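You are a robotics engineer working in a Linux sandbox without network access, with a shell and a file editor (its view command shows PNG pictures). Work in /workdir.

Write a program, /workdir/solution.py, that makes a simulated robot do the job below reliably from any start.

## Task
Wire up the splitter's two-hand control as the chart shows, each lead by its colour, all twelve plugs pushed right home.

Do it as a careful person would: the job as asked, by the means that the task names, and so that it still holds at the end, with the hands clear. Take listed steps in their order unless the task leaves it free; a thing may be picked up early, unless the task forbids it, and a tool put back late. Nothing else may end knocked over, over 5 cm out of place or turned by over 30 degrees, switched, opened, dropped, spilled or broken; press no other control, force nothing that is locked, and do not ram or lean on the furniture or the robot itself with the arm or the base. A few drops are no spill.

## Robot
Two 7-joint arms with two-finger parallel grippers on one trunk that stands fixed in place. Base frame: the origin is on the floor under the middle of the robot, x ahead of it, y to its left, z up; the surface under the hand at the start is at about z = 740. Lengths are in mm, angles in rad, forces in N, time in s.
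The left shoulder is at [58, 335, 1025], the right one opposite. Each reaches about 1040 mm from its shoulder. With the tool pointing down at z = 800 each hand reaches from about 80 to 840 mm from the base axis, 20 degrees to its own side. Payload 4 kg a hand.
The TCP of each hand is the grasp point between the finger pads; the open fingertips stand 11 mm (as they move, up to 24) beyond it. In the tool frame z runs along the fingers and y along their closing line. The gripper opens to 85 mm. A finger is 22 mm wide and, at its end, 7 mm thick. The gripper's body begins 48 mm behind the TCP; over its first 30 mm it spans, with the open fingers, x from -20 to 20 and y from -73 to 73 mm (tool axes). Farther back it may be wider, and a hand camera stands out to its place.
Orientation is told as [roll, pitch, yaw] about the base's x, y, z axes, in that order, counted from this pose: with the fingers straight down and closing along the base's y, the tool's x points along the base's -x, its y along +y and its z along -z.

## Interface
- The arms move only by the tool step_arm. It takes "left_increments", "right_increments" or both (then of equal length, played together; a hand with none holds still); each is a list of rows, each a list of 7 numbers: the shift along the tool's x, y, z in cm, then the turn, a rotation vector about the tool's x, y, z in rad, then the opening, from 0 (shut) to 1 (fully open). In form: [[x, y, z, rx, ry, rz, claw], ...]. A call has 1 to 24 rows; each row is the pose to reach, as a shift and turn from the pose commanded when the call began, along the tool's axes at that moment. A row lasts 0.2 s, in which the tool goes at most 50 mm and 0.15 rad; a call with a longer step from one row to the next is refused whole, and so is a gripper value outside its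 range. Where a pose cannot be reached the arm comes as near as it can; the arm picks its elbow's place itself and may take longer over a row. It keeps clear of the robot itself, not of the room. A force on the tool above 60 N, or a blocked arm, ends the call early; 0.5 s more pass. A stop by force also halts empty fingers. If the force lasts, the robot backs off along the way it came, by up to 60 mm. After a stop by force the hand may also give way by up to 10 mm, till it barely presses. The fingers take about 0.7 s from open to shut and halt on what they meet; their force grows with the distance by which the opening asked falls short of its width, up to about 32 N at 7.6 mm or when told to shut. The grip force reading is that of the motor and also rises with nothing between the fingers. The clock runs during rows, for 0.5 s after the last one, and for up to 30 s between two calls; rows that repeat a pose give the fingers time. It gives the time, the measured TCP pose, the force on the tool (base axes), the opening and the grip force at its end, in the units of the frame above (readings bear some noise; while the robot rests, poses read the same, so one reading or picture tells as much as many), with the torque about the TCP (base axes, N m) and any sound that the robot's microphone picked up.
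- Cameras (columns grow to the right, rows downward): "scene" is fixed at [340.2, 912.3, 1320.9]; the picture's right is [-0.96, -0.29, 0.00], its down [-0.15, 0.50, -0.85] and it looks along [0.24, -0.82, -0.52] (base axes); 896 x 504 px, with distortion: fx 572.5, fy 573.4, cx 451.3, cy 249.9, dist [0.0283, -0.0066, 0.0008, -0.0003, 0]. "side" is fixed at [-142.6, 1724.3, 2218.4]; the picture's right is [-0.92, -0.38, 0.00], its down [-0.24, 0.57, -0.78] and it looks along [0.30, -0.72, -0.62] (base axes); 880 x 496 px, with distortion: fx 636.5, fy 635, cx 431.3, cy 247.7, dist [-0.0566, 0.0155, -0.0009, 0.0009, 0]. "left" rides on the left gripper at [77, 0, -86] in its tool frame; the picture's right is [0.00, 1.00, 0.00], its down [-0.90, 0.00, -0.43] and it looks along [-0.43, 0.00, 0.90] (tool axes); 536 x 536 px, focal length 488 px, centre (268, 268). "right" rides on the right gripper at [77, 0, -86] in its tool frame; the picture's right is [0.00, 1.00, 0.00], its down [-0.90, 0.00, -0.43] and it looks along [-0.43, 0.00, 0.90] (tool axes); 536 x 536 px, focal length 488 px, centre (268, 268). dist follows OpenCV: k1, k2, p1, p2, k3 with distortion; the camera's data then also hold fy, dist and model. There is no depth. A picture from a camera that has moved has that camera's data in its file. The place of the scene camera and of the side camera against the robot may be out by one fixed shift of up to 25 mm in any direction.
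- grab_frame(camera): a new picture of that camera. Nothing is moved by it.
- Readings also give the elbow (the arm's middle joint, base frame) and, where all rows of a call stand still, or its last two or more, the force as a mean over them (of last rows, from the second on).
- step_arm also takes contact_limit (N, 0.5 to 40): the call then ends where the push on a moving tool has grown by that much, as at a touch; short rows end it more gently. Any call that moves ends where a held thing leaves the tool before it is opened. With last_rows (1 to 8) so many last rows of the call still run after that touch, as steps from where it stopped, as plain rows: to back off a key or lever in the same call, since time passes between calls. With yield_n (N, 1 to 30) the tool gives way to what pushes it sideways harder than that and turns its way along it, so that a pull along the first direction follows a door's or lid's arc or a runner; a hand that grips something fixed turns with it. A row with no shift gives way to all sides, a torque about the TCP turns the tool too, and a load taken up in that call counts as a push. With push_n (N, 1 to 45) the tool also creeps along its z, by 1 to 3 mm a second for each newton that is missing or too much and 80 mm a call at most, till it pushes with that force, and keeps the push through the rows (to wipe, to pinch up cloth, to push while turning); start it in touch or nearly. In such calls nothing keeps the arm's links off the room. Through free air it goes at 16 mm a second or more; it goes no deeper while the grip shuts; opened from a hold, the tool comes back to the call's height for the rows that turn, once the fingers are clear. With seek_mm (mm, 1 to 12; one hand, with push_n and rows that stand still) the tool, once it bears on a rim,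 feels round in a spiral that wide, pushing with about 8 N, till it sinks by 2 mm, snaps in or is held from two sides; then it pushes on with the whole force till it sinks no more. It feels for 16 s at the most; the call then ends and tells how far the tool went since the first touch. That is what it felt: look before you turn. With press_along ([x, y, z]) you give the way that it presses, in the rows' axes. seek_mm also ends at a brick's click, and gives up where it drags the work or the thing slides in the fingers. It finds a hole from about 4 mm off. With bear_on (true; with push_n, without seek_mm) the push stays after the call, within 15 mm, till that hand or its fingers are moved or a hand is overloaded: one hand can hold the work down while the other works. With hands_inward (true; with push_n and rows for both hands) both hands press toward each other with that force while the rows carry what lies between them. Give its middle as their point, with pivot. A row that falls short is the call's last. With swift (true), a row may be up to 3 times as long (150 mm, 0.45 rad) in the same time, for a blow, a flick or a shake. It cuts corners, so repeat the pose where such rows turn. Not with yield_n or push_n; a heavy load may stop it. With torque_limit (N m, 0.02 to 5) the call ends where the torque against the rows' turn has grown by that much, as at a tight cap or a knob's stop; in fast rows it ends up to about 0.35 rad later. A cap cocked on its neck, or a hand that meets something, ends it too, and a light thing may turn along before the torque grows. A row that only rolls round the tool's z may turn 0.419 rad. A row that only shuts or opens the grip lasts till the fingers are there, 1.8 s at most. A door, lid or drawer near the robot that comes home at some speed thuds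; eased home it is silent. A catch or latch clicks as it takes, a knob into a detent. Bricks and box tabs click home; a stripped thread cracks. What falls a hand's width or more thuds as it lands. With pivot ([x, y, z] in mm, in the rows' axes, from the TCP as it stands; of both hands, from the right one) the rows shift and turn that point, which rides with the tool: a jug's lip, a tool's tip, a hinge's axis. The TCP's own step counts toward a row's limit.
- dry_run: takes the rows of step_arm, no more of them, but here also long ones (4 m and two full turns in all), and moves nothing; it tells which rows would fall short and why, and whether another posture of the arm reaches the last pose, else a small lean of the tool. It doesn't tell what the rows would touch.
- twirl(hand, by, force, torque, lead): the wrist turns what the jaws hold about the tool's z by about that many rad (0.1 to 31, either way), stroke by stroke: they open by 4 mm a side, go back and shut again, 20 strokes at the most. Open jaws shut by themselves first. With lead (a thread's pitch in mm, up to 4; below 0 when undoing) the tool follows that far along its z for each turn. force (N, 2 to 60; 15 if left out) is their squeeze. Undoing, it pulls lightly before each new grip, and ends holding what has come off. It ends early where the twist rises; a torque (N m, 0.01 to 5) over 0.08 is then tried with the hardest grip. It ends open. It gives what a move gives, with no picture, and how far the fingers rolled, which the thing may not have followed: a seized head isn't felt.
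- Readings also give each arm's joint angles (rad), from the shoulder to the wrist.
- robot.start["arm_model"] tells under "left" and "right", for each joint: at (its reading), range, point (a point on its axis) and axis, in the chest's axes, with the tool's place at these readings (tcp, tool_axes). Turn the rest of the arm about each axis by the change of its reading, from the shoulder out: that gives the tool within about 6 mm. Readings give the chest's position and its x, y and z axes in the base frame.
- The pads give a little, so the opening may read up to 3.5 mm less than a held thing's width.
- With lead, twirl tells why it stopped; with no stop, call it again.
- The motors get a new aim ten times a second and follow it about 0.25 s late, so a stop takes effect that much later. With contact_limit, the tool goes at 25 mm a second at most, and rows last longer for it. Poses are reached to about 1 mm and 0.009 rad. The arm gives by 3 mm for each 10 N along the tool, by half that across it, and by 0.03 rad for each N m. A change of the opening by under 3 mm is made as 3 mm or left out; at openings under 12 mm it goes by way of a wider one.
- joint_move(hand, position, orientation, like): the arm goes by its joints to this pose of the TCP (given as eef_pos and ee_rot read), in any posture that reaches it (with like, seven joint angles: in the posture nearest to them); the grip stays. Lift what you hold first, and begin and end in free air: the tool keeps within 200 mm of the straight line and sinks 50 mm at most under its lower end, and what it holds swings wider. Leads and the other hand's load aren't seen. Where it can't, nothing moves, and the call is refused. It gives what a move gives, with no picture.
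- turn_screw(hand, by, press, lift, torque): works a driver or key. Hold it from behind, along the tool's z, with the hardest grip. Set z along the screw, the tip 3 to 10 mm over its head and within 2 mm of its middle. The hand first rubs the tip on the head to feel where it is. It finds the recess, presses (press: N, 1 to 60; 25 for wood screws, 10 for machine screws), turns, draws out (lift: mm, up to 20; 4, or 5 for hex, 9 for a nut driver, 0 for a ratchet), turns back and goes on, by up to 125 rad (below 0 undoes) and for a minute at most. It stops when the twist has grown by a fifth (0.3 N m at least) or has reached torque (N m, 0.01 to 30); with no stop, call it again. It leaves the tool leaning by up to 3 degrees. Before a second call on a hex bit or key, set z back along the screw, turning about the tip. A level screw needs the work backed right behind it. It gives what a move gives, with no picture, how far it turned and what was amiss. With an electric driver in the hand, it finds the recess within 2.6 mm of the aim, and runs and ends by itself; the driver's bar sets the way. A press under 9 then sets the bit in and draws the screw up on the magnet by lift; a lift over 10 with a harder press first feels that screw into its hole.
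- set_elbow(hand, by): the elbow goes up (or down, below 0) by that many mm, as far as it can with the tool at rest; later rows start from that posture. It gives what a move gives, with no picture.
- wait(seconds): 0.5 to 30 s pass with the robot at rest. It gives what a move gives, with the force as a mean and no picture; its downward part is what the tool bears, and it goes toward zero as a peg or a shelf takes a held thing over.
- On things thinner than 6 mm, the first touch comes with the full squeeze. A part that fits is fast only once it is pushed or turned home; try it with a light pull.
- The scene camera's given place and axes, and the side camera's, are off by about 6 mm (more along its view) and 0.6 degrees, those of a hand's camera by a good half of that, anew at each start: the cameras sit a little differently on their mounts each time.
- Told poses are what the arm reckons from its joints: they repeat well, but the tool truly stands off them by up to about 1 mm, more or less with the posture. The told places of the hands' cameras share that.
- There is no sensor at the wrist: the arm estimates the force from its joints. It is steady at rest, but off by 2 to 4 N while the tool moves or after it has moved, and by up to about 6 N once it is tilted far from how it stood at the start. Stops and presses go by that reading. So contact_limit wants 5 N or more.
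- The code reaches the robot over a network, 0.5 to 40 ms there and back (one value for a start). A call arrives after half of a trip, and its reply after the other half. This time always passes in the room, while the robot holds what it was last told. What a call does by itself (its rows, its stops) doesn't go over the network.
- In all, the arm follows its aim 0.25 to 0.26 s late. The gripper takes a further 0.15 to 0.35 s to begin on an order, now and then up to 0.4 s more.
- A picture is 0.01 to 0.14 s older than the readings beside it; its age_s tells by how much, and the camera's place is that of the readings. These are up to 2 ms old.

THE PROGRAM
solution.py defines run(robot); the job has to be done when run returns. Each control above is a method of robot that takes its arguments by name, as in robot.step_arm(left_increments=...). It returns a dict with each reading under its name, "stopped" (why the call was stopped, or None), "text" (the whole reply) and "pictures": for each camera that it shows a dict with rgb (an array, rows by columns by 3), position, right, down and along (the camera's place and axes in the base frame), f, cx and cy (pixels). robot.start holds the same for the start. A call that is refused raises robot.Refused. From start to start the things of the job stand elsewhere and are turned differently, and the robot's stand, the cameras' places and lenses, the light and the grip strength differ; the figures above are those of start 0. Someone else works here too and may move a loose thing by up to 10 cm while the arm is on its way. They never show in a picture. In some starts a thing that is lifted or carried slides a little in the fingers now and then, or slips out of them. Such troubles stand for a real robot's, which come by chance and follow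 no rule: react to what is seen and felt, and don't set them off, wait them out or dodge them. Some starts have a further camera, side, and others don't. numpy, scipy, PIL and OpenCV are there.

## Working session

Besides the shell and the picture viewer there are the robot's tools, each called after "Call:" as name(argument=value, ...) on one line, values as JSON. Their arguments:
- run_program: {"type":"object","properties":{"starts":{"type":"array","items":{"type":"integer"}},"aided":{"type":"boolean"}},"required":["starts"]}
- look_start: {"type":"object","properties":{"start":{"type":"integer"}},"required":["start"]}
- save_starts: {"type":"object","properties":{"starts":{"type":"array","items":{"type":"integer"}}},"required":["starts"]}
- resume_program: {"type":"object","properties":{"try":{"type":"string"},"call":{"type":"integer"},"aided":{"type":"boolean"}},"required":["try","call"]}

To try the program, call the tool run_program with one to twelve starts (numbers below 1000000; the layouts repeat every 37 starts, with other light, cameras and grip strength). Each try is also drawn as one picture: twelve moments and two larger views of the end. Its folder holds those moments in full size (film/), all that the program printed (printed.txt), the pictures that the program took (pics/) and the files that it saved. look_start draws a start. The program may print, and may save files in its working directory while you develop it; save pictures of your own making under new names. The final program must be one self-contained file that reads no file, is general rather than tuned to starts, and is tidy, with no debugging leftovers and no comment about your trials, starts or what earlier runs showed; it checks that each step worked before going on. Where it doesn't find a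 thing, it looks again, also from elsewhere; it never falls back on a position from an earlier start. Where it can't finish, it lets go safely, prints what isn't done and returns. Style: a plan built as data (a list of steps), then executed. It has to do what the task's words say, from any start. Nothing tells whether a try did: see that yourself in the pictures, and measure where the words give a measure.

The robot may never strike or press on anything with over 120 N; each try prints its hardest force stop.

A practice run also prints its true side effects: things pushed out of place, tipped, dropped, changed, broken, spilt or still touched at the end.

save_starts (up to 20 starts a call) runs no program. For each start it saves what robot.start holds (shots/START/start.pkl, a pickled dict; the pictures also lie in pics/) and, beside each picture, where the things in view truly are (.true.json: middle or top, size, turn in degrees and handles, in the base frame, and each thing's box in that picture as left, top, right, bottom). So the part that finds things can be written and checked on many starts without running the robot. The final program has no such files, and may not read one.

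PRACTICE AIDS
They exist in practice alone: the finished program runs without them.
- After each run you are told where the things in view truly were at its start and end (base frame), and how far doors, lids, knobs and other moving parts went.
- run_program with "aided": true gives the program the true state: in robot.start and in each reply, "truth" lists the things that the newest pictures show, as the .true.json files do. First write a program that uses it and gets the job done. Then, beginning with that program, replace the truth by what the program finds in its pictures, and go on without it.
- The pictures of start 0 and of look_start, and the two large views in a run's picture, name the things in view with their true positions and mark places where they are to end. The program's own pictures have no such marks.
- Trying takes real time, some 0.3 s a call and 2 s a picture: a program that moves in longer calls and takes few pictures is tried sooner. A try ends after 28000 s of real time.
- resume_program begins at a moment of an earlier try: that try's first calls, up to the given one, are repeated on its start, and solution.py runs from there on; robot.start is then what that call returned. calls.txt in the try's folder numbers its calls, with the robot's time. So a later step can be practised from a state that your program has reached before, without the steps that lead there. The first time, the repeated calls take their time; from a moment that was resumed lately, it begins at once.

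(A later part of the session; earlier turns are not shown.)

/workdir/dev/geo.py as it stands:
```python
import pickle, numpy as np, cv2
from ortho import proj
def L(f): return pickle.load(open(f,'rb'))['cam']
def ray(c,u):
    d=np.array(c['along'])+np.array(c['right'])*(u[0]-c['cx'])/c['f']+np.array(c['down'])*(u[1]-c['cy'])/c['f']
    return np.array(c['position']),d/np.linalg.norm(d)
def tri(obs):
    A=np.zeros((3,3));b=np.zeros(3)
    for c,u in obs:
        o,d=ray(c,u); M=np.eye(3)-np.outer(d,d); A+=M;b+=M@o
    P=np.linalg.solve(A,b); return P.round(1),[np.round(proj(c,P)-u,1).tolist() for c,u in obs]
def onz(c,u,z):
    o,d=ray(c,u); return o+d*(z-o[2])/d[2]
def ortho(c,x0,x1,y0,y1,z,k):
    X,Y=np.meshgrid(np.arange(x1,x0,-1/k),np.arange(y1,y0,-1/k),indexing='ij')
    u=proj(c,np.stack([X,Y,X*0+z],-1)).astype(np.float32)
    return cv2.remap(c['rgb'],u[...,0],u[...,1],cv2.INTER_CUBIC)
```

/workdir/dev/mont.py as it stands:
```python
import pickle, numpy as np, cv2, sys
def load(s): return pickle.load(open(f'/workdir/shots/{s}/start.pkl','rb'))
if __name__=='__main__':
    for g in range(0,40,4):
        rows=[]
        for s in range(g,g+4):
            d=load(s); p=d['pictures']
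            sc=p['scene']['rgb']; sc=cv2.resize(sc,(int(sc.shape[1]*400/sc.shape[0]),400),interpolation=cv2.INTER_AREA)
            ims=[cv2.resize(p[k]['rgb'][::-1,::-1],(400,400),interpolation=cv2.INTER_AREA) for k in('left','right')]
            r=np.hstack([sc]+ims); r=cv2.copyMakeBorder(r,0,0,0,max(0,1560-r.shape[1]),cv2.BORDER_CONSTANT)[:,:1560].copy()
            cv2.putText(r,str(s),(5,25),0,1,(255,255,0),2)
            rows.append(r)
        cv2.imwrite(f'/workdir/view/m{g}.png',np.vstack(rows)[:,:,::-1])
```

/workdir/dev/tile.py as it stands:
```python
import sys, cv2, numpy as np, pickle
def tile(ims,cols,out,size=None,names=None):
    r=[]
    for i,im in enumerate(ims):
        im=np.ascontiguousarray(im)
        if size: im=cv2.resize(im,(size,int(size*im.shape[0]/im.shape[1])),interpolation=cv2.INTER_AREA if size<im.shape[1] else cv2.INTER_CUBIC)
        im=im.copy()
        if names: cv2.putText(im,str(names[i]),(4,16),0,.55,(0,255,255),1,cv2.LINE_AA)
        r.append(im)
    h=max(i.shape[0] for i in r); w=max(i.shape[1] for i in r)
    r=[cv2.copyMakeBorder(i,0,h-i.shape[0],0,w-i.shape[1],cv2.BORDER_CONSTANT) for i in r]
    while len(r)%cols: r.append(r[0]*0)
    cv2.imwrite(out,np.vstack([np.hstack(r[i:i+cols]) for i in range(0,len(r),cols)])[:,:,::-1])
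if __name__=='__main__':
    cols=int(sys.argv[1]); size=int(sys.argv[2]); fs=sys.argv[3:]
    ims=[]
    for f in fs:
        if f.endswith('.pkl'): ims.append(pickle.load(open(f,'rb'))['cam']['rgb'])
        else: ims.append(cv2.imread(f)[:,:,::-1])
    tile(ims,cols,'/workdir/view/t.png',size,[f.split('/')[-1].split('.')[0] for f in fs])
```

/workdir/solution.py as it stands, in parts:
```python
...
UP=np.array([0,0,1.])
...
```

Call:
resume_program(try="006_start0", call=81, aided=true)

```text
start 0: the program ran to its end; ended at 114 s after 58 calls; force stops 0; side effects: none; picture: runs/007_start0/film.png
truly, at the start (base frame, mm): green lead middle [605.0, 405.0, 743.0]; green plug middle [479.0, 420.0, 747.0], turned -89.0 degrees; green plug middle [479.0, 386.0, 747.0], turned -89.0 degrees; yellow lead middle [621.0, -466.0, 743.0]; yellow plug middle [514.0, -397.0, 747.0], turned -116.0 degrees; yellow plug middle [499.0, -427.0, 747.0], turned -116.0 degrees; white lead middle [740.0, 292.0, 743.0]; white plug middle [630.0, 337.0, 747.0], turned -123.0 degrees; white plug middle [612.0, 308.0, 747.0], turned -123.0 degrees; red lead middle [602.0, -226.0, 743.0]; red plug middle [476.0, -212.0, 747.0], turned -89.0 degrees; red plug middle [476.0, -246.0, 747.0], turned -89.0 degrees; orange lead middle [725.0, 529.0, 743.0]; orange plug middle [604.0, 487.0, 747.0], turned -64.0 degrees; orange plug middle [620.0, 457.0, 747.0], turned -64.0 degrees; blue lead middle [706.0, -290.0, 743.0]
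truly, at the end (base frame, mm): green lead middle [605.0, 405.0, 743.0]; green plug middle [479.0, 420.0, 747.0], turned -89.0 degrees; green plug middle [479.0, 386.0, 747.0], turned -89.0 degrees; yellow lead middle [621.0, -466.0, 743.0]; yellow plug middle [499.0, -427.0, 747.0], turned -116.0 degrees; white lead middle [740.0, 292.0, 743.0]; white plug middle [630.0, 337.0, 747.0], turned -123.0 degrees; white plug middle [612.0, 308.0, 747.0], turned -123.0 degrees; red lead middle [700.0, 127.0, 827.0]; red plug middle [583.0, 167.0, 796.0], turned 141.0 degrees; red plug middle [700.0, 29.0, 818.0], turned -71.0 degrees; orange lead middle [725.0, 529.0, 743.0]; orange plug middle [604.0, 487.0, 747.0], turned -64.0 degrees; orange plug middle [620.0, 457.0, 747.0], turned -64.0 degrees; blue lead middle [706.0, -290.0, 743.0]; wiring chart middle [871.0, -53.0, 873.0], turned -104.0 degrees
696, -0.303] [0.4, 2.8, 0.1] 14.4 None {}
   T 94.5 red plug [583.0, 168.0, 812.0] 142.0 1
   T 94.5 red plug [700.0, 29.0, 818.0] -71.0 3
rel left [0, 0, -3] 95.6 [574.3, 171.1, 826.7] [-0.002, -0.696, -0.303] [-1.0, 2.5, 0.2] 14.4 None {}
   T 95.6 red plug [583.0, 168.0, 809.0] 142.0 1
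   T 95.6 red plug [700.0, 29.0, 818.0] -71.0 3
rel left [0, 0, -3] 96.7 [574.4, 170.9, 824.9] [-0.002, -0.698, -0.306] [-1.6, 2.4, 3.5] 14.4 None {}
   T 96.7 red plug [583.0, 168.0, 807.0] 141.0 1
   T 96.7 red plug [700.0, 29.0, 818.0] -71.0 3
rel left [0, 0, -3] 97.9 [574.0, 169.9, 822.7] [-0.005, -0.698, -0.305] [-1.8, 1.3, 4.3] 14.4 None {}
   T 97.9 red plug [583.0, 167.0, 805.0] 141.0 2
   T 97.9 red plug [700.0, 29.0, 818.0] -71.0 3
rel left [0, 0, -3] 99.0 [573.9, 169.8, 820.4] [-0.004, -0.7, -0.305] [-1.4, 2.3, 7.5] 14.4 None {}
   T 99.0 red plug [583.0, 167.0, 802.0] 141.0 2
   T 99.0 red plug [700.0, 29.0, 818.0] -71.0 3
rel left [0, 0, -3] 100.2 [573.7, 170.0, 819.3] [-0.003, -0.702, -0.305] [-2.6, 2.8, 10.8] 14.4 None {}
   T 100.2 red plug [583.0, 167.0, 802.0] 141.0 2
   T 100.2 red plug [700.0, 29.0, 818.0] -71.0 3
rel left [0, 0, -3] 101.3 [573.7, 169.9, 818.6] [-0.001, -0.703, -0.307] [-3.7, 3.2, 14.1] 14.4 None {}
   T 101.3 red plug [583.0, 167.0, 801.0] 141.0 1
   T 101.3 red plug [700.0, 29.0, 818.0] -71.0 3
rel left [0, 0, -3] 102.5 [573.5, 169.9, 815.3] [-0.002, -0.705, -0.307] [-3.3, 2.8, 14.4] 14.4 None {}
   T 102.5 red plug [583.0, 167.0, 798.0] 141.0 1
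   T 102.5 red plug [700.0, 29.0, 818.0] -71.0 3
rel left [0, 0, -3] 103.6 [573.5, 169.8, 813.8] [0.0, -0.707, -0.309] [-4.5, 3.1, 15.9] 14.4 None {'heard': 'snap'}
   T 103.6 red plug [582.0, 167.0, 796.0] 141.0 1
   T 103.6 red plug [700.0, 29.0, 818.0] -71.0 3
pic l1 0.4
pic x1 0.4
rel left [0, 0, 8] 104.8 [573.7, 169.9, 814.0] [-0.005, -0.7, -0.304] [-0.4, 0.2, 1.4] 14.4 None {}
move left t=106.3 rt=1.3 to [573.7 169.9 814. ] err [0.7 1.3 0.2] 0.009 F [1.2, 0.8, 0.1] op 28.5 0.0 stop None pics []
move left t=107.4 rt=0.7 to [549.9 178.9 844.9] err [ 0.1  0.5 -0.6] 0.002 F [1.9, -0.4, -1.5] op 28.5 0.0 stop None pics []
move left t=109.4 rt=1.3 to [ 480  300 1000] err [-0.1 -0.4  0.1] 0.000 F [1.2, 1.7, -1.8] op 28.5 0.0 stop None pics []
   T 109.4 red plug [583.0, 167.0, 796.0] 141.0 2
   T 109.4 red plug [700.0, 29.0, 818.0] -71.0 3
pic x2 0.4
move right t=113.5 rt=2.5 to [ 600    0 1000] err [-0.7  0.4 -0.7] 0.006 F [-0.4, 0.5, -0.2] op 85.1 0.0 stop None pics []
pic x3 0.5
pic s0 0.7
```

```bash
cd /workdir; grep -v "pic " runs/007_start0/printed.txt | grep -v "529.0\|942.0"| head -14 | cut -c1-150; python3 - <<'E'
import sys; sys.path.insert(0,'dev')
from geo import *; from tile import tile
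d='runs/007_start0/'
g=lambda n:L(d+n+'.pkl')['rgb']
tile([g('r4'),g('r6'),g('l1'),g('x0')[::-1,::-1],g('x3')[::-1,::-1],g('s0')[80:380,250:550]],3,'view/t.png',450,'r4 r6 l1 x0 x3 s0'.split())
E
```

```text
rel right [0, 0, -3] 75.8 [682.5, 24.8, 835.0] [-0.001, -0.892, 0.298] [1.9, -8.2, 20.1] 14.8 None {}
   T 75.8 red plug [701.0, 30.0, 818.0] -72.0 5
rel right [0, 0, -3] 76.9 [683.1, 24.6, 833.5] [-0.001, -0.892, 0.298] [1.8, -8.6, 22.1] 14.4 None {}
   T 76.9 red plug [701.0, 30.0, 818.0] -72.0 5
rel right [0, 0, -3] 78.1 [683.2, 24.3, 832.3] [0.0, -0.897, 0.295] [1.4, -8.4, 24.8] 14.4 None {}
   T 78.1 red plug [701.0, 30.0, 818.0] -72.0 5
rel right [0, 0, -3] 79.2 [683.5, 24.4, 831.0] [0.0, -0.901, 0.295] [-0.1, -9.4, 27.8] 14.4 None {}
   T 79.2 red plug [701.0, 30.0, 818.0] -72.0 5
rel right [0, 0, -3] 80.4 [683.6, 24.4, 829.9] [0.0, -0.902, 0.295] [-0.9, -9.5, 29.0] 14.4 None {}
   T 80.4 red plug [701.0, 29.0, 818.0] -71.0 5
rel right [0, 0, 8] 81.6 [683.7, 24.5, 829.9] [0.002, -0.893, 0.295] [2.5, -8.3, 19.9] 14.4 None {}
move right t=83.5 rt=3.5 to [683.7  24.5 829.9] err [ 0.3  0.1 -0.5] 0.004 F [1.6, -3.1, -1.8] op 28.5 0.0 stop None pics []
   T 83.5 red plug [700.0, 29.0, 818.0] -71.0 3
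move right t=84.7 rt=1.0 to [654.1  15.5 854.4] err [ -5.8   0.1 -16.9] 0.043 F [2.0, -2.7, -1.4] op 28.5 0.0 stop None pics []
```

View /workdir/view/t.png

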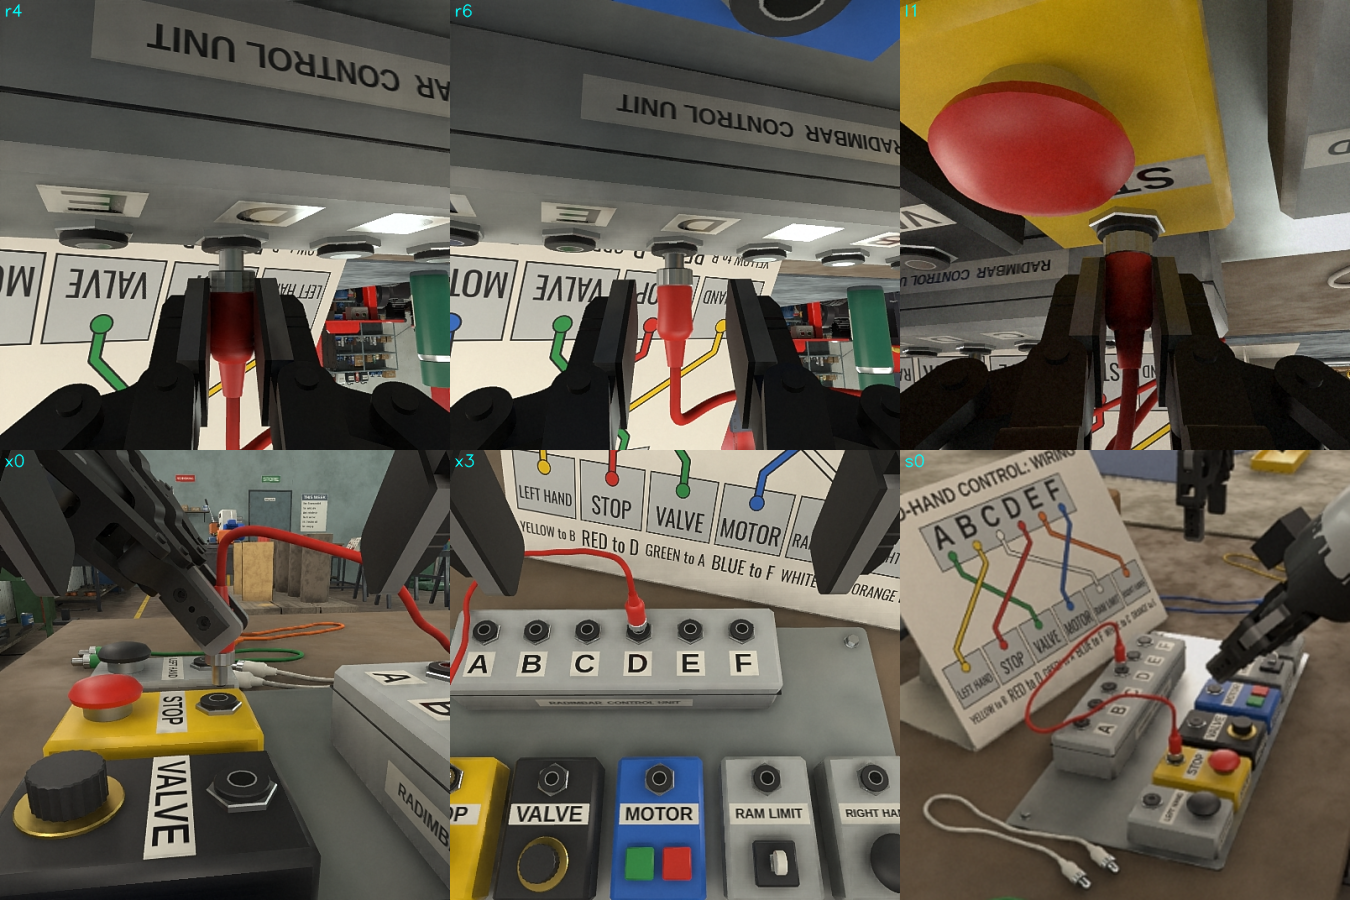

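```bash
cd /workdir
cat > dev/base1.py <<'E'
import pickle, time
import numpy as np, cv2
from scipy.spatial.transform import Rotation as Rot
R0=np.diag([-1.,1.,-1.]); UP=np.array([0,0,1.]); SIDE={'left':1,'right':-1}; OTHER={'left':'right','right':'left'}
def unit(v):
    v=np.asarray(v,float); return v/np.linalg.norm(v)
def rpy(r,p,y): return Rot.from_euler('xyz',[r,p,y]).as_matrix()@R0
def att(yaw,lean=0,roll=0): return rpy(0,-np.radians(lean),np.radians(yaw))@Rot.from_rotvec([0,0,np.radians(roll)]).as_matrix()
def ang(A,B): return np.linalg.norm(Rot.from_matrix(A.T@B).as_rotvec())
class B:
    def __init__(s,robot):
        s.r=robot; s.st=dict(robot.start)
        if 'left_eef_pos' not in s.st: s.st.update(robot.wait(seconds=.5))
        s.claw={h:(min(1,s.st[h+'_opening']/85) if s.st[h+'_finger_force']<15 else 0) for h in SIDE}
        s.cmd={h:s.pose(h) for h in SIDE}; s.heard=None
    def upd(s,o):
        s.st.update(o); s.heard=o.get('heard'); return o
    def pose(s,h): return np.array(s.st[h+'_eef_pos'],float), rpy(*s.st[h+'_ee_rot'])
    def show(s,h,tag=''):
        q,Q=s.pose(h); p,R=s.cmd[h]; o=s.st
        print(f"{tag} {h[0]} t={o['time']:.1f} at {np.round(q,1)} err {np.round(q-p,1)} {ang(Q,R):.3f} F {o[h+'_wrist_force']} op {o[h+'_opening']} j {np.round(o[h+'_joint angles'],2).tolist()}", o['stopped'] or '', s.heard or '')
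    def go(s,v=200,w=.6,hold=0,kw={},quiet=False,**paths):
        paths={h:[s.cmd[h]]+[(np.asarray(p,float),R) for p,R in (P if isinstance(P,list) else [P])] for h,P in paths.items()}
        n=max(len(P) for P in paths.values())-1
        for h in paths: paths[h]+= [paths[h][-1]]*(n+1-len(paths[h]))
        T=np.array([max(max(np.linalg.norm(P[i+1][0]-P[i][0])/v,ang(P[i][1],P[i+1][1])/w,1e-3) for P in paths.values()) for i in range(n)])
        cum=np.r_[0,np.cumsum(T)]; m=max(1,int(np.ceil(cum[-1]/.2*1.25)))
        k=np.arange(1,m+1); sp=np.minimum(1,np.minimum(k,m+1-k)/(0.2*m+1)); ts=np.cumsum(sp)/sp.sum()*cum[-1]
        seq={}
        for h,P in paths.items():
            seq[h]=[]
            for t in ts:
                i=min(n-1,np.searchsorted(cum,t,side='right')-1); f=(t-cum[i])/T[i]
                seq[h].append((P[i][0]+(P[i+1][0]-P[i][0])*f,P[i][1]@Rot.from_rotvec(Rot.from_matrix(P[i][1].T@P[i+1][1]).as_rotvec()*f).as_matrix()))
            seq[h]+=[seq[h][-1]]*hold
        for a in range(0,m+hold,24):
            args={}
            for h in seq:
                p,R=s.cmd[h]
                args[h+'_increments']=[[*map(float,R.T@(q-p)/10),*map(float,Rot.from_matrix(R.T@Q).as_rotvec()),s.claw[h]] for q,Q in seq[h][a:a+24]]
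                s.cmd[h]=seq[h][a:a+24][-1]
            o=s.upd(s.r.step_arm(**args,**kw))
            if o['stopped']: break
        for h in seq:
            if not quiet: s.show(h,'go')
            if o['stopped'] or 'push_n' in kw or 'yield_n' in kw: s.cmd[h]=s.pose(h)
        return o
    def grip(s,h,mm):
        s.claw[h]=mm/85; return s.go(**{h:s.cmd[h]})
    def wait(s,t): return s.upd(s.r.wait(seconds=t))
    def pic(s,c,name):
        o=s.r.grab_frame(camera=c); p=dict(o['pictures'][c])
        pickle.dump({'cam':p,'st':{k:v for k,v in s.st.items() if k not in('pictures',)},'truth':o.get('truth')},open(f'{name}.pkl','wb'))
        return p
    def plugs(s,name,cam='side'):
        o=s.r.grab_frame(camera=cam); out=[]
        for t in o['truth']:
            if t['name']==name+' plug': out.append((np.array(t['centre']),t['yaw'],t['tilt']))
        out.sort(key=lambda p:p[0][2]); print('   T',[(p.tolist(),y,t) for p,y,t in out]); return out
E
cat dev/base1.py > solution.py; cat >> solution.py <<'E'
X=np.array([450,0.]); LEAN=25; HZ=1280
def holder(h,z=HZ):
    R=att(-50*SIDE[h],50); return np.r_[X,z]-unit(R[:,2]*[1,1,0])*45,R
def take(b,h,col):
    R=att(-60*SIDE[h],LEAN); fw=unit(R[:,2]*[1,1,0])
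    b.claw[h]=60/85
    b.go(**{h:(np.r_[X,930]-fw*130,R)}); b.wait(3); b.pic(h,h+'0'); b.pic('scene',h+'s')
    c=b.plugs(col)[0][0]; g=c+[0,0,3]-R[:,2]*14
    b.go(**{h:(g-fw*60,R)}); b.pic(h,h+'1'); c=b.plugs(col)[0][0]; g=c+[0,0,3]-R[:,2]*14
    b.go(**{h:(g,R)},v=80); b.pic(h,h+'2'); b.grip(h,0); b.pic(h,h+'3')
    c=b.plugs(col)[0][0]; p,R=b.pose(h); print('inhand',R.T@(c-p))
def run(robot):
    b=B(robot)
    P,Q='right','left'
    b.claw[P]=28/85; R=att(1)
    b.go(right=([481,-246,800],R)); b.go(right=([481,-246,765.5],R),v=50); b.grip(P,0)
    b.go(right=[([520,-246,900],R),([500,-200,1150],att(20,30)),holder(P)],left=([400,200,1000],att(-40,25)))
    take(b,Q,'red')
    b.go(left=[([440,110,1080],att(-55,40)),holder(Q)],right=[([440,-120,1100],att(50,50)),([450,-25,940],att(60,55))])
    b.pic('scene','sw'); b.plugs('red'); b.grip(P,60); b.plugs('red')
    p,R=b.cmd[P]; b.go(right=(p-unit(R[:,2]*[1,1,0])*80,R))
    take(b,P,'red')
    b.go(left=[([470,130,1100],att(-40,30)),([500,170,1000],att(-25,25))],right=[([450,-60,950],att(45,25)),([520,-70,980],att(25,25))])
    b.pic('scene','end'); b.plugs('red')
E
```

```text
(no output)
```

Call:
run_program(starts=[0], aided=true)

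```text
start 0: the program ran to its end; ended at 40 s after 39 calls; force stops 0; side effects: hc red a is still touched; hc red b is still touched; picture: runs/008_start0/film.png
truly, at the start (base frame, mm): green lead middle [605.0, 405.0, 743.0]; green plug middle [479.0, 420.0, 747.0], turned -89.0 degrees; green plug middle [479.0, 386.0, 747.0], turned -89.0 degrees; yellow lead middle [621.0, -466.0, 743.0]; yellow plug middle [514.0, -397.0, 747.0], turned -116.0 degrees; yellow plug middle [499.0, -427.0, 747.0], turned -116.0 degrees; white lead middle [740.0, 292.0, 743.0]; white plug middle [630.0, 337.0, 747.0], turned -123.0 degrees; white plug middle [612.0, 308.0, 747.0], turned -123.0 degrees; red lead middle [602.0, -226.0, 743.0]; red plug middle [476.0, -212.0, 747.0], turned -89.0 degrees; red plug middle [476.0, -246.0, 747.0], turned -89.0 degrees; orange lead middle [725.0, 529.0, 743.0]; orange plug middle [604.0, 487.0, 747.0], turned -64.0 degrees; orange plug middle [620.0, 457.0, 747.0], turned -64.0 degrees; blue lead middle [706.0, -290.0, 743.0]
truly, at the end (base frame, mm): green lead middle [605.0, 405.0, 743.0]; green plug middle [479.0, 420.0, 747.0], turned -89.0 degrees; green plug middle [479.0, 386.0, 747.0], turned -89.0 degrees; yellow lead middle [621.0, -466.0, 743.0]; yellow plug middle [514.0, -397.0, 747.0], turned -116.0 degrees; yellow plug middle [499.0, -427.0, 747.0], turned -116.0 degrees; white lead middle [740.0, 292.0, 743.0]; white plug middle [630.0, 337.0, 747.0], turned -123.0 degrees; white plug middle [612.0, 308.0, 747.0], turned -123.0 degrees; red lead middle [545.0, 67.0, 971.0]; red plug middle [507.0, 166.0, 983.0], turned 178.0 degrees; red plug middle [532.0, -65.0, 964.0], turned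 75.0 degrees; orange lead middle [725.0, 529.0, 743.0]; orange plug middle [604.0, 487.0, 747.0], turned -64.0 degrees; orange plug middle [620.0, 457.0, 747.0], turned -64.0 degrees; blue lead middle [706.0, -290.0, 743.0]
  907.1] err [ 0.4 -0.1 -0.6] 0.003 F [0.0, 0.9, -0.1] op 60.3 j [-0.39, 0.77, -1.29, 2.0, 1.03, 0.66, 2.78]  
   T [([490.0, 27.0, 892.0], 144.0, 2), ([428.0, -27.0, 1264.0], -40.0, 41)]
go l t=19.4 at [487.   32.  907.7] err [-0.  -0.1  0. ] 0.005 F [0.2, 1.7, -0.4] op 60.3 j [-0.28, 0.82, -1.24, 1.87, 1.03, 0.72, 2.78]  
go l t=20.8 at [486.9  32.3 907.6] err [-0.1  0.2 -0.1] 0.005 F [0.0, 1.8, -0.4] op 14.4 j [-0.28, 0.82, -1.24, 1.87, 1.03, 0.72, 2.78]  
   T [([491.0, 25.0, 891.0], 143.0, 2), ([428.0, -27.0, 1264.0], -40.0, 41)]
inhand [-0.59656339 -0.16322873 18.58164332]
go l t=24.4 at [ 420.3   33.9 1280. ] err [-0.8 -0.6  0. ] 0.003 F [2.2, 3.2, -1.3] op 14.4 j [-0.92, 0.52, -2.2, 1.6, 0.75, 1.03, 2.74]  
go r t=24.4 at [449.9 -24.5 939.8] err [-0.1  0.5 -0.2] 0.003 F [0.9, -0.4, -1.2] op 14.4 j [-0.12, 0.48, -0.56, 2.36, 0.76, -0.53, 3.06]  
   T [([456.0, -15.0, 925.0], -30.0, 35), ([430.0, 22.0, 1268.0], 156.0, 27)]
go r t=25.9 at [450.1 -24.7 940.1] err [0.1 0.3 0.1] 0.002 F [0.9, -1.0, -1.6] op 59.9 j [-0.12, 0.48, -0.56, 2.36, 0.76, -0.53, 3.06]  
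   T [([456.0, -2.0, 924.0], 101.0, 19), ([430.0, 23.0, 1268.0], 156.0, 27)]
go r t=27.2 at [410.1 -94.1 940.2] err [0.1 0.2 0.2] 0.004 F [1.7, -1.0, -1.1] op 59.9 j [-0.26, 0.38, -0.42, 2.52, 1.06, -0.69, 2.96]  
go r t=29.9 at [ 385.5 -112.1  929.4] err [ 0.5  0.5 -0.6] 0.006 F [0.8, -0.7, -1.5] op 59.9 j [0.16, 0.17, -0.24, 2.23, 2.6, -0.45, 1.11]  
   T [([450.0, 6.0, 921.0], 101.0, 19), ([430.0, 23.0, 1268.0], 156.0, 27)]
go r t=34.6 at [417.5 -51.  936.4] err [ 0.5  0.1 -0.3] 0.005 F [1.0, 0.2, -0.8] op 59.9 j [0.36, 0.26, -0.18, 2.06, 2.76, -0.46, 0.84]  
   T [([450.0, 6.0, 921.0], 101.0, 19), ([430.0, 23.0, 1268.0], 156.0, 27)]
go r t=36.2 at [4.472e+02 9.000e-01 9.364e+02] err [ 0.2  0.  -0.3] 0.005 F [1.7, -0.9, -1.1] op 59.9 j [0.56, 0.36, -0.03, 1.91, 2.77, -0.51, 0.75]  
go r t=37.7 at [4.474e+02 8.000e-01 9.365e+02] err [ 0.4 -0.1 -0.2] 0.004 F [1.5, -1.0, -1.0] op 14.8 j [0.57, 0.36, -0.03, 1.91, 2.77, -0.5, 0.74]  
   T [([454.0, 12.0, 921.0], 110.0, 15), ([430.0, 23.0, 1268.0], 156.0, 27)]
inhand [-5.19862952 -0.15240149 19.54996227]
go l t=40.5 at [499.7 170.2 999.7] err [-0.3  0.2 -0.3] 0.006 F [-0.4, 0.8, 0.9] op 14.4 j [-0.68, 0.56, -1.47, 1.92, 0.91, 0.87, 2.42]  
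go r t=40.5 at [521.  -70.5 979.8] err [ 1.  -0.5 -0.2] 0.003 F [1.4, -1.4, -1.6] op 14.8 j [0.96, 0.34, 0.56, 1.82, 2.85, -0.61, 0.17]  
   T [([532.0, -65.0, 964.0], 75.0, 15), ([507.0, 166.0, 983.0], 178.0, 2)]
```

```bash
cd /workdir; head -9 runs/008_start0/printed.txt | cut -c1-170; python3 - <<'E'
import sys; sys.path.insert(0,'dev')
from geo import *; from tile import tile
d='runs/008_start0/'
g=lambda n:L(d+n+'.pkl')['rgb']
tile([g('left0'),g('left1'),g('left2'),g('left3'),g('right0'),g('right1'),g('right3'),g('sw')[0:400,300:700]],4,'view/t.png',380,'l0 l1 l2 l3 r0 r1 r3 sw'.split())
E
```

```text
go r t=2.6 at [ 481.2 -246.4  799.7] err [ 0.2 -0.4 -0.3] 0.005 F [-0.8, -0.6, 0.2] op 27.8 j [-0.16, 0.7, -0.52, 1.88, 0.52, 0.7, 2.49]  
go r t=4.1 at [ 481.2 -246.2  765.4] err [ 0.2 -0.2 -0.1] 0.002 F [0.0, -0.5, -0.9] op 27.8 j [-0.12, 0.77, -0.47, 1.9, 0.57, 0.61, 2.44]  
go r t=5.4 at [ 481.4 -246.1  765.5] err [ 0.4 -0.1  0. ] 0.002 F [0.1, -0.6, -0.8] op 14.4 j [-0.12, 0.77, -0.47, 1.9, 0.57, 0.61, 2.44]  
go r t=11.7 at [ 420.8  -34.4 1279.9] err [-0.3  0.1 -0.1] 0.004 F [2.0, -1.5, -1.6] op 14.4 j [-0.97, 0.48, -2.19, 1.6, 0.67, 0.99, 2.8]  
go l t=11.7 at [ 400.2  199.6 1000.6] err [ 0.2 -0.4  0.6] 0.004 F [1.3, 1.7, -1.0] op 85.1 j [-1.24, 0.4, -1.79, 2.15, 0.49, 0.69, 3.04]  
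go l t=13.2 at [384.5 112.4 929.9] err [-0.5 -0.2 -0.1] 0.004 F [0.9, 1.2, 1.0] op 60.3 j [-0.65, 0.64, -1.51, 2.21, 0.94, 0.62, 2.77]  
   T [([492.0, 10.0, 892.0], 143.0, 5), ([428.0, -27.0, 1264.0], -40.0, 41)]
go l t=18.1 at [459.4  67.  907.1] err [ 0.4 -0.1 -0.6] 0.003 F [0.0, 0.9, -0.1] op 60.3 j [-0.39, 0.77, -1.29, 2.0, 1.03, 0.66, 2.78]  
   T [([490.0, 27.0, 892.0], 144.0, 2), ([428.0, -27.0, 1264.0], -40.0, 41)]
```

View /workdir/view/t.png

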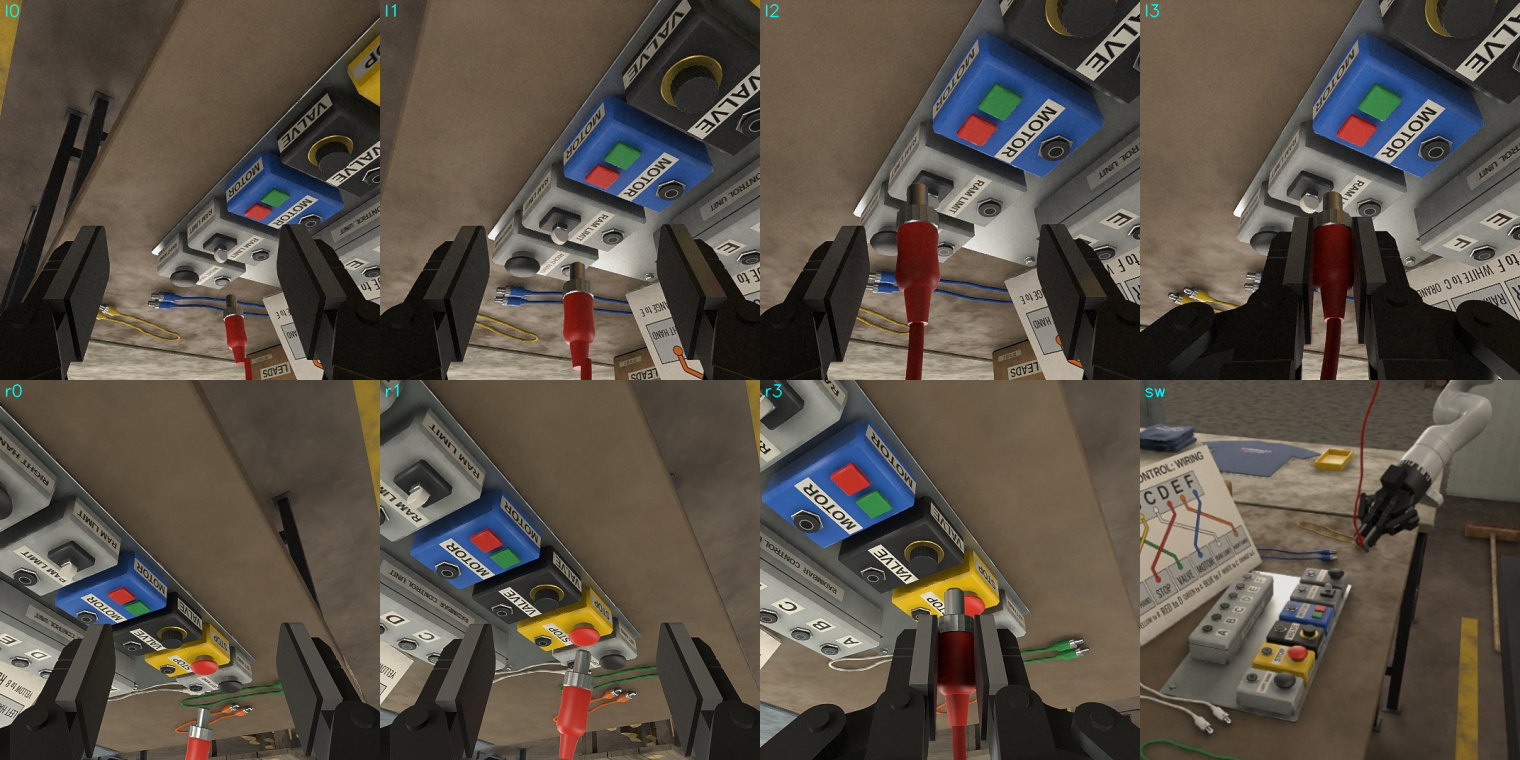

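```bash
cd /workdir; cat > dev/kin.py <<'E'
import numpy as np, pickle
from scipy.spatial.transform import Rotation as Rot
D=pickle.load(open('/workdir/shots/0/start.pkl','rb')); M=D['arm_model']; CH=np.array([0,0,1024.7])
def rot(a,t):
    a=np.asarray(a,float);a=a/np.linalg.norm(a);K=np.array([[0,-a[2],a[1]],[a[2],0,-a[0]],[-a[1],a[0],0]]);return np.eye(3)+np.sin(t)*K+(1-np.cos(t))*K@K
def fk(h,q):
    m=M[h]; R=np.eye(3); t=np.zeros(3); P=[];A=[]
    for i in range(7):
        p=np.array(m['point'][i]); a=np.array(m['axis'][i]); P.append(R@p+t+CH); A.append(R@a)
        Q=rot(a,q[i]-m['at'][i]); t=t+R@(p-Q@p); R=R@Q
    return R@np.array(m['tcp'])+t+CH, R@np.array(m['tool_axes']).T, np.array(P), np.array(A)
def swivel(h,q):
    _,_,P,_=fk(h,q); s,e,w=P[1],P[3],P[5]; u=(w-s)/np.linalg.norm(w-s); up=np.array([0,0,1.])-u*u[2]; up/=np.linalg.norm(up); l=np.cross(up,u)
    return np.degrees(np.arctan2((e-s)@l,(e-s)@up))*(1 if h=='left' else -1)
if __name__=='__main__':
    import re,sys
    for f in sys.argv[1:]:
        for l in open(f):
            m=re.search(r' ([lr]) t=([\d.]+) .* j (\[.*?\])',l)
            if m:
                h={'l':'left','r':'right'}[m[1]]; q=eval(m[3]); p,R,P,A=fk(h,q); print(m[1],m[2],p.round(),'elb',P[3].round(),'wr',P[5].round(),round(swivel(h,q)),q[4:])
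E
python3 dev/kin.py runs/008_start0/printed.txt; cd dev; python3 -c "
from kin import *
from mont import load
for s in range(0,40,5):
    d=load(s); print([(round(swivel(h,d[h+'_joint angles'])),d[h+'_joint angles']) for h in('left','right')], d['chest position'], d['arm_model']['left']['point'][0])
"
```

```text
r 2.6 [ 481. -248.  801.] elb [ 324. -379. 1349.] wr [ 482. -248. 1110.] 20 [0.52, 0.7, 2.49]
r 4.1 [ 480. -243.  764.] elb [ 348. -371. 1329.] wr [ 481. -245. 1073.] 19 [0.57, 0.61, 2.44]
r 5.4 [ 480. -243.  764.] elb [ 348. -371. 1329.] wr [ 481. -245. 1073.] 19 [0.57, 0.61, 2.44]
r 11.7 [ 416.  -31. 1278.] elb [ 155. -495. 1400.] wr [ 266. -212. 1479.] 48 [0.67, 0.99, 2.8]
l 11.7 [ 401.  200. 1000.] elb [  99.  484. 1415.] wr [ 300.  282. 1281.] 31 [0.49, 0.69, 3.04]
l 13.2 [383. 110. 930.] elb [ 249.  488. 1366.] wr [ 318.  224. 1210.] 44 [0.94, 0.62, 2.77]
l 18.1 [456.  65. 906.] elb [ 323.  449. 1331.] wr [ 392.  179. 1186.] 47 [1.03, 0.66, 2.78]
l 19.4 [488.  36. 904.] elb [ 349.  423. 1316.] wr [ 423.  147. 1186.] 48 [1.03, 0.72, 2.78]
l 20.8 [488.  36. 904.] elb [ 349.  423. 1316.] wr [ 423.  147. 1186.] 48 [1.03, 0.72, 2.78]
l 24.4 [ 421.   36. 1279.] elb [ 172.  502. 1392.] wr [ 268.  216. 1479.] 53 [0.75, 1.03, 2.74]
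r 24.4 [451. -24. 941.] elb [ 249. -359. 1399.] wr [ 324. -244. 1116.] 16 [0.76, -0.53, 3.06]
r 25.9 [451. -24. 941.] elb [ 249. -359. 1399.] wr [ 324. -244. 1116.] 16 [0.76, -0.53, 3.06]
r 27.2 [412. -92. 942.] elb [ 207. -375. 1416.] wr [ 283. -312. 1118.] 10 [1.06, -0.69, 2.96]
r 29.9 [ 386. -113.  929.] elb [ 130. -324. 1440.] wr [ 320. -228. 1209.] 3 [2.6, -0.45, 1.11]
r 34.6 [421. -51. 940.] elb [ 162. -297. 1432.] wr [ 353. -166. 1219.] 3 [2.76, -0.46, 0.84]
r 36.2 [448.  -3. 935.] elb [ 188. -256. 1419.] wr [ 384. -116. 1216.] 1 [2.77, -0.51, 0.75]
r 37.7 [448.   1. 936.] elb [ 188. -255. 1419.] wr [ 382. -112. 1216.] 1 [2.77, -0.5, 0.74]
l 40.5 [ 500.  169. 1001.] elb [ 223.  476. 1385.] wr [ 379.  223. 1281.] 40 [0.91, 0.87, 2.42]
r 40.5 [520. -71. 979.] elb [ 148. -216. 1420.] wr [ 402. -125. 1260.] -12 [2.85, -0.61, 0.17]
[(22, [-0.342, 0.405, -0.826, 1.384, 0.295, 1.478, 2.672]), (16, [-0.086, 0.316, -0.723, 1.463, 0.208, 1.442, 2.503])] [-0.1, -0.1, 1024.7] [60.0, 330.0, -128.4]
[(25, [-0.447, 0.41, -0.942, 1.401, 0.33, 1.494, 2.662]), (8, [0.442, 0.412, -0.25, 1.148, 0.099, 1.593, 2.473])] [0.0, -0.2, 1024.8] [60.0, 330.0, -128.4]
[(11, [0.311, 0.382, -0.379, 1.26, 0.14, 1.524, 2.471]), (35, [-0.485, 0.56, -1.112, 1.539, 0.508, 1.36, 2.468])] [0.1, 0.1, 1024.7] [60.0, 330.0, -128.4]
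[(11, [-0.038, 0.253, -0.585, 1.44, 0.136, 1.487, 2.597]), (17, [-0.005, 0.347, -0.686, 1.419, 0.218, 1.452, 2.464])] [0.1, 0.1, 1024.7] [60.0, 330.0, -128.4]
[(19, [-0.073, 0.494, -0.611, 1.424, 0.284, 1.311, 2.588]), (31, [-0.316, 0.527, -0.984, 1.354, 0.435, 1.485, 2.505])] [0.0, 0.0, 1024.9] [60.0, 330.0, -128.4]
[(4, [0.031, 0.133, -0.323, 1.534, 0.042, 1.484, 2.787]), (18, [-0.138, 0.316, -0.792, 1.424, 0.223, 1.492, 2.494])] [-0.1, 0.0, 1024.8] [60.0, 330.0, -128.4]
[(9, [-0.148, 0.297, -0.412, 1.48, 0.12, 1.388, 2.871]), (29, [-0.251, 0.546, -0.906, 1.414, 0.429, 1.386, 2.482])] [0.2, -0.0, 1024.9] [60.0, 330.0, -128.4]
[(-30, [0.583, 0.438, 1.115, 1.466, -0.393, 1.48, -2.611]), (21, [0.119, 0.595, -0.579, 1.229, 0.316, 1.405, 2.473])] [-0.1, -0.1, 1024.9] [60.0, 330.0, -128.4]
```

```bash
cd /workdir; cat > dev/sim.py <<'E'
import numpy as np
from kin import *
from base1 import att,rpy,unit,ang
LO=np.array(M['left']['range'])[:,0]; HI=np.array(M['left']['range'])[:,1]
def jac(h,q):
    p,R,P,A=fk(h,q); return p,R,np.vstack([np.cross(A,p-P).T/300,A.T])
def step(h,q,pt,Rt,it=6,W=np.ones(7)):
    q=np.array(q,float)
    for _ in range(it):
        p,R,J=jac(h,q); e=np.r_[(pt-p)/300,Rot.from_matrix(Rt@R.T).as_rotvec()]
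        if np.abs(e).max()<2e-4: break
        w=W.copy()
        for k in range(3):
            dq=w*(J.T@np.linalg.solve((J*w)@J.T+1e-4*np.eye(6),e))
            bad=((q+dq>HI)|(q+dq<LO))&(w>0)
            if not bad.any(): break
            w[bad]=0
        dq*=min(1,.3/np.abs(dq).max()); q=np.clip(q+dq,LO,HI)
    p,R,_=jac(h,q); return q,np.linalg.norm(pt-p)+300*ang(R,Rt)
def follow(h,q,path):
    tr=[np.array(q,float)]; worst=0
    for pt,Rt in path:
        pt=np.asarray(pt,float); p,R,_,_=fk(h,tr[-1]); rv=Rot.from_matrix(R.T@Rt).as_rotvec(); n=int(max(np.linalg.norm(pt-p)/20,np.linalg.norm(rv)/.06))+1
        for k in range(1,n+1):
            q,e=step(h,tr[-1],p+(pt-p)*k/n,R@Rot.from_rotvec(rv*k/n).as_matrix()); tr.append(q); worst=max(worst,e)
    return np.array(tr),worst
def iksw(h,q,pt,Rt,sw):
    q=np.array(q,float); pt=np.asarray(pt,float)
    for _ in range(60):
        p,R,J=jac(h,q); s0=swivel(h,q); g=np.array([(swivel(h,q+1e-4*np.eye(7)[i])-s0)/1e-4 for i in range(7)])/57.3
        e=np.r_[(pt-p)/300,Rot.from_matrix(Rt@R.T).as_rotvec(),(sw-s0)/57.3]; J=np.vstack([J,g])
        dq=J.T@np.linalg.solve(J@J.T+1e-4*np.eye(7),e); dq*=min(1,.25/np.abs(dq).max()); q+=dq
        if np.abs(e).max()<1e-4: break
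    return q,np.abs(e).max()
if __name__=='__main__':
    X=np.array([450,0.])
    def holder(s): R=att(-50*s,50); return np.r_[X,1280]-unit(R[:,2]*[1,1,0])*45,R
    q=D['right_joint angles']; R=att(1)
    for path in ([([481,-246,800],R)],[([520,-246,900],R),([500,-200,1150],att(20,30)),holder(-1)],[([440,-120,1100],att(50,50)),([450,-25,940],att(60,55))]):
        tr,w=follow('right',q,path); q=tr[-1]; print(q.round(2),w)
    q=D['left_joint angles']
    for path in ([([400,200,1000],att(-40,25))],[([385,112,930],att(-60,25))],[([487,32,908],att(-60,25))],[([440,110,1080],att(-55,40)),holder(1)],[([470,130,1100],att(-40,30)),([500,170,1000],att(-25,25))]):
        tr,w=follow('left',q,path); q=tr[-1]; print(q.round(2),w)
E
cd dev; python3 sim.py
```

```text
[-0.15  0.7  -0.51  1.88  0.51  0.69  2.5 ] 0.0008507460088181297
[-1.23  0.36 -2.2   1.6   0.36  0.88  3.05] 0.05284773775005176
[-0.12  0.47 -0.55  2.36  0.78 -0.53  3.05] 0.022816018346315088
[-1.25  0.4  -1.79  2.15  0.48  0.69  3.05] 0.035413539250103744
[-0.63  0.49 -1.35  2.21  0.67  0.48  3.05] 0.00221867922192452
[-0.21  0.69 -1.05  1.87  0.79  0.58  2.98] 0.005521019785381086
[-1.1   0.42 -2.18  1.6   0.52  0.92  2.93] 0.004563781459475937
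[-0.62  0.41 -1.24  1.92  0.65  0.73  2.65] 0.0024682781510145563
```

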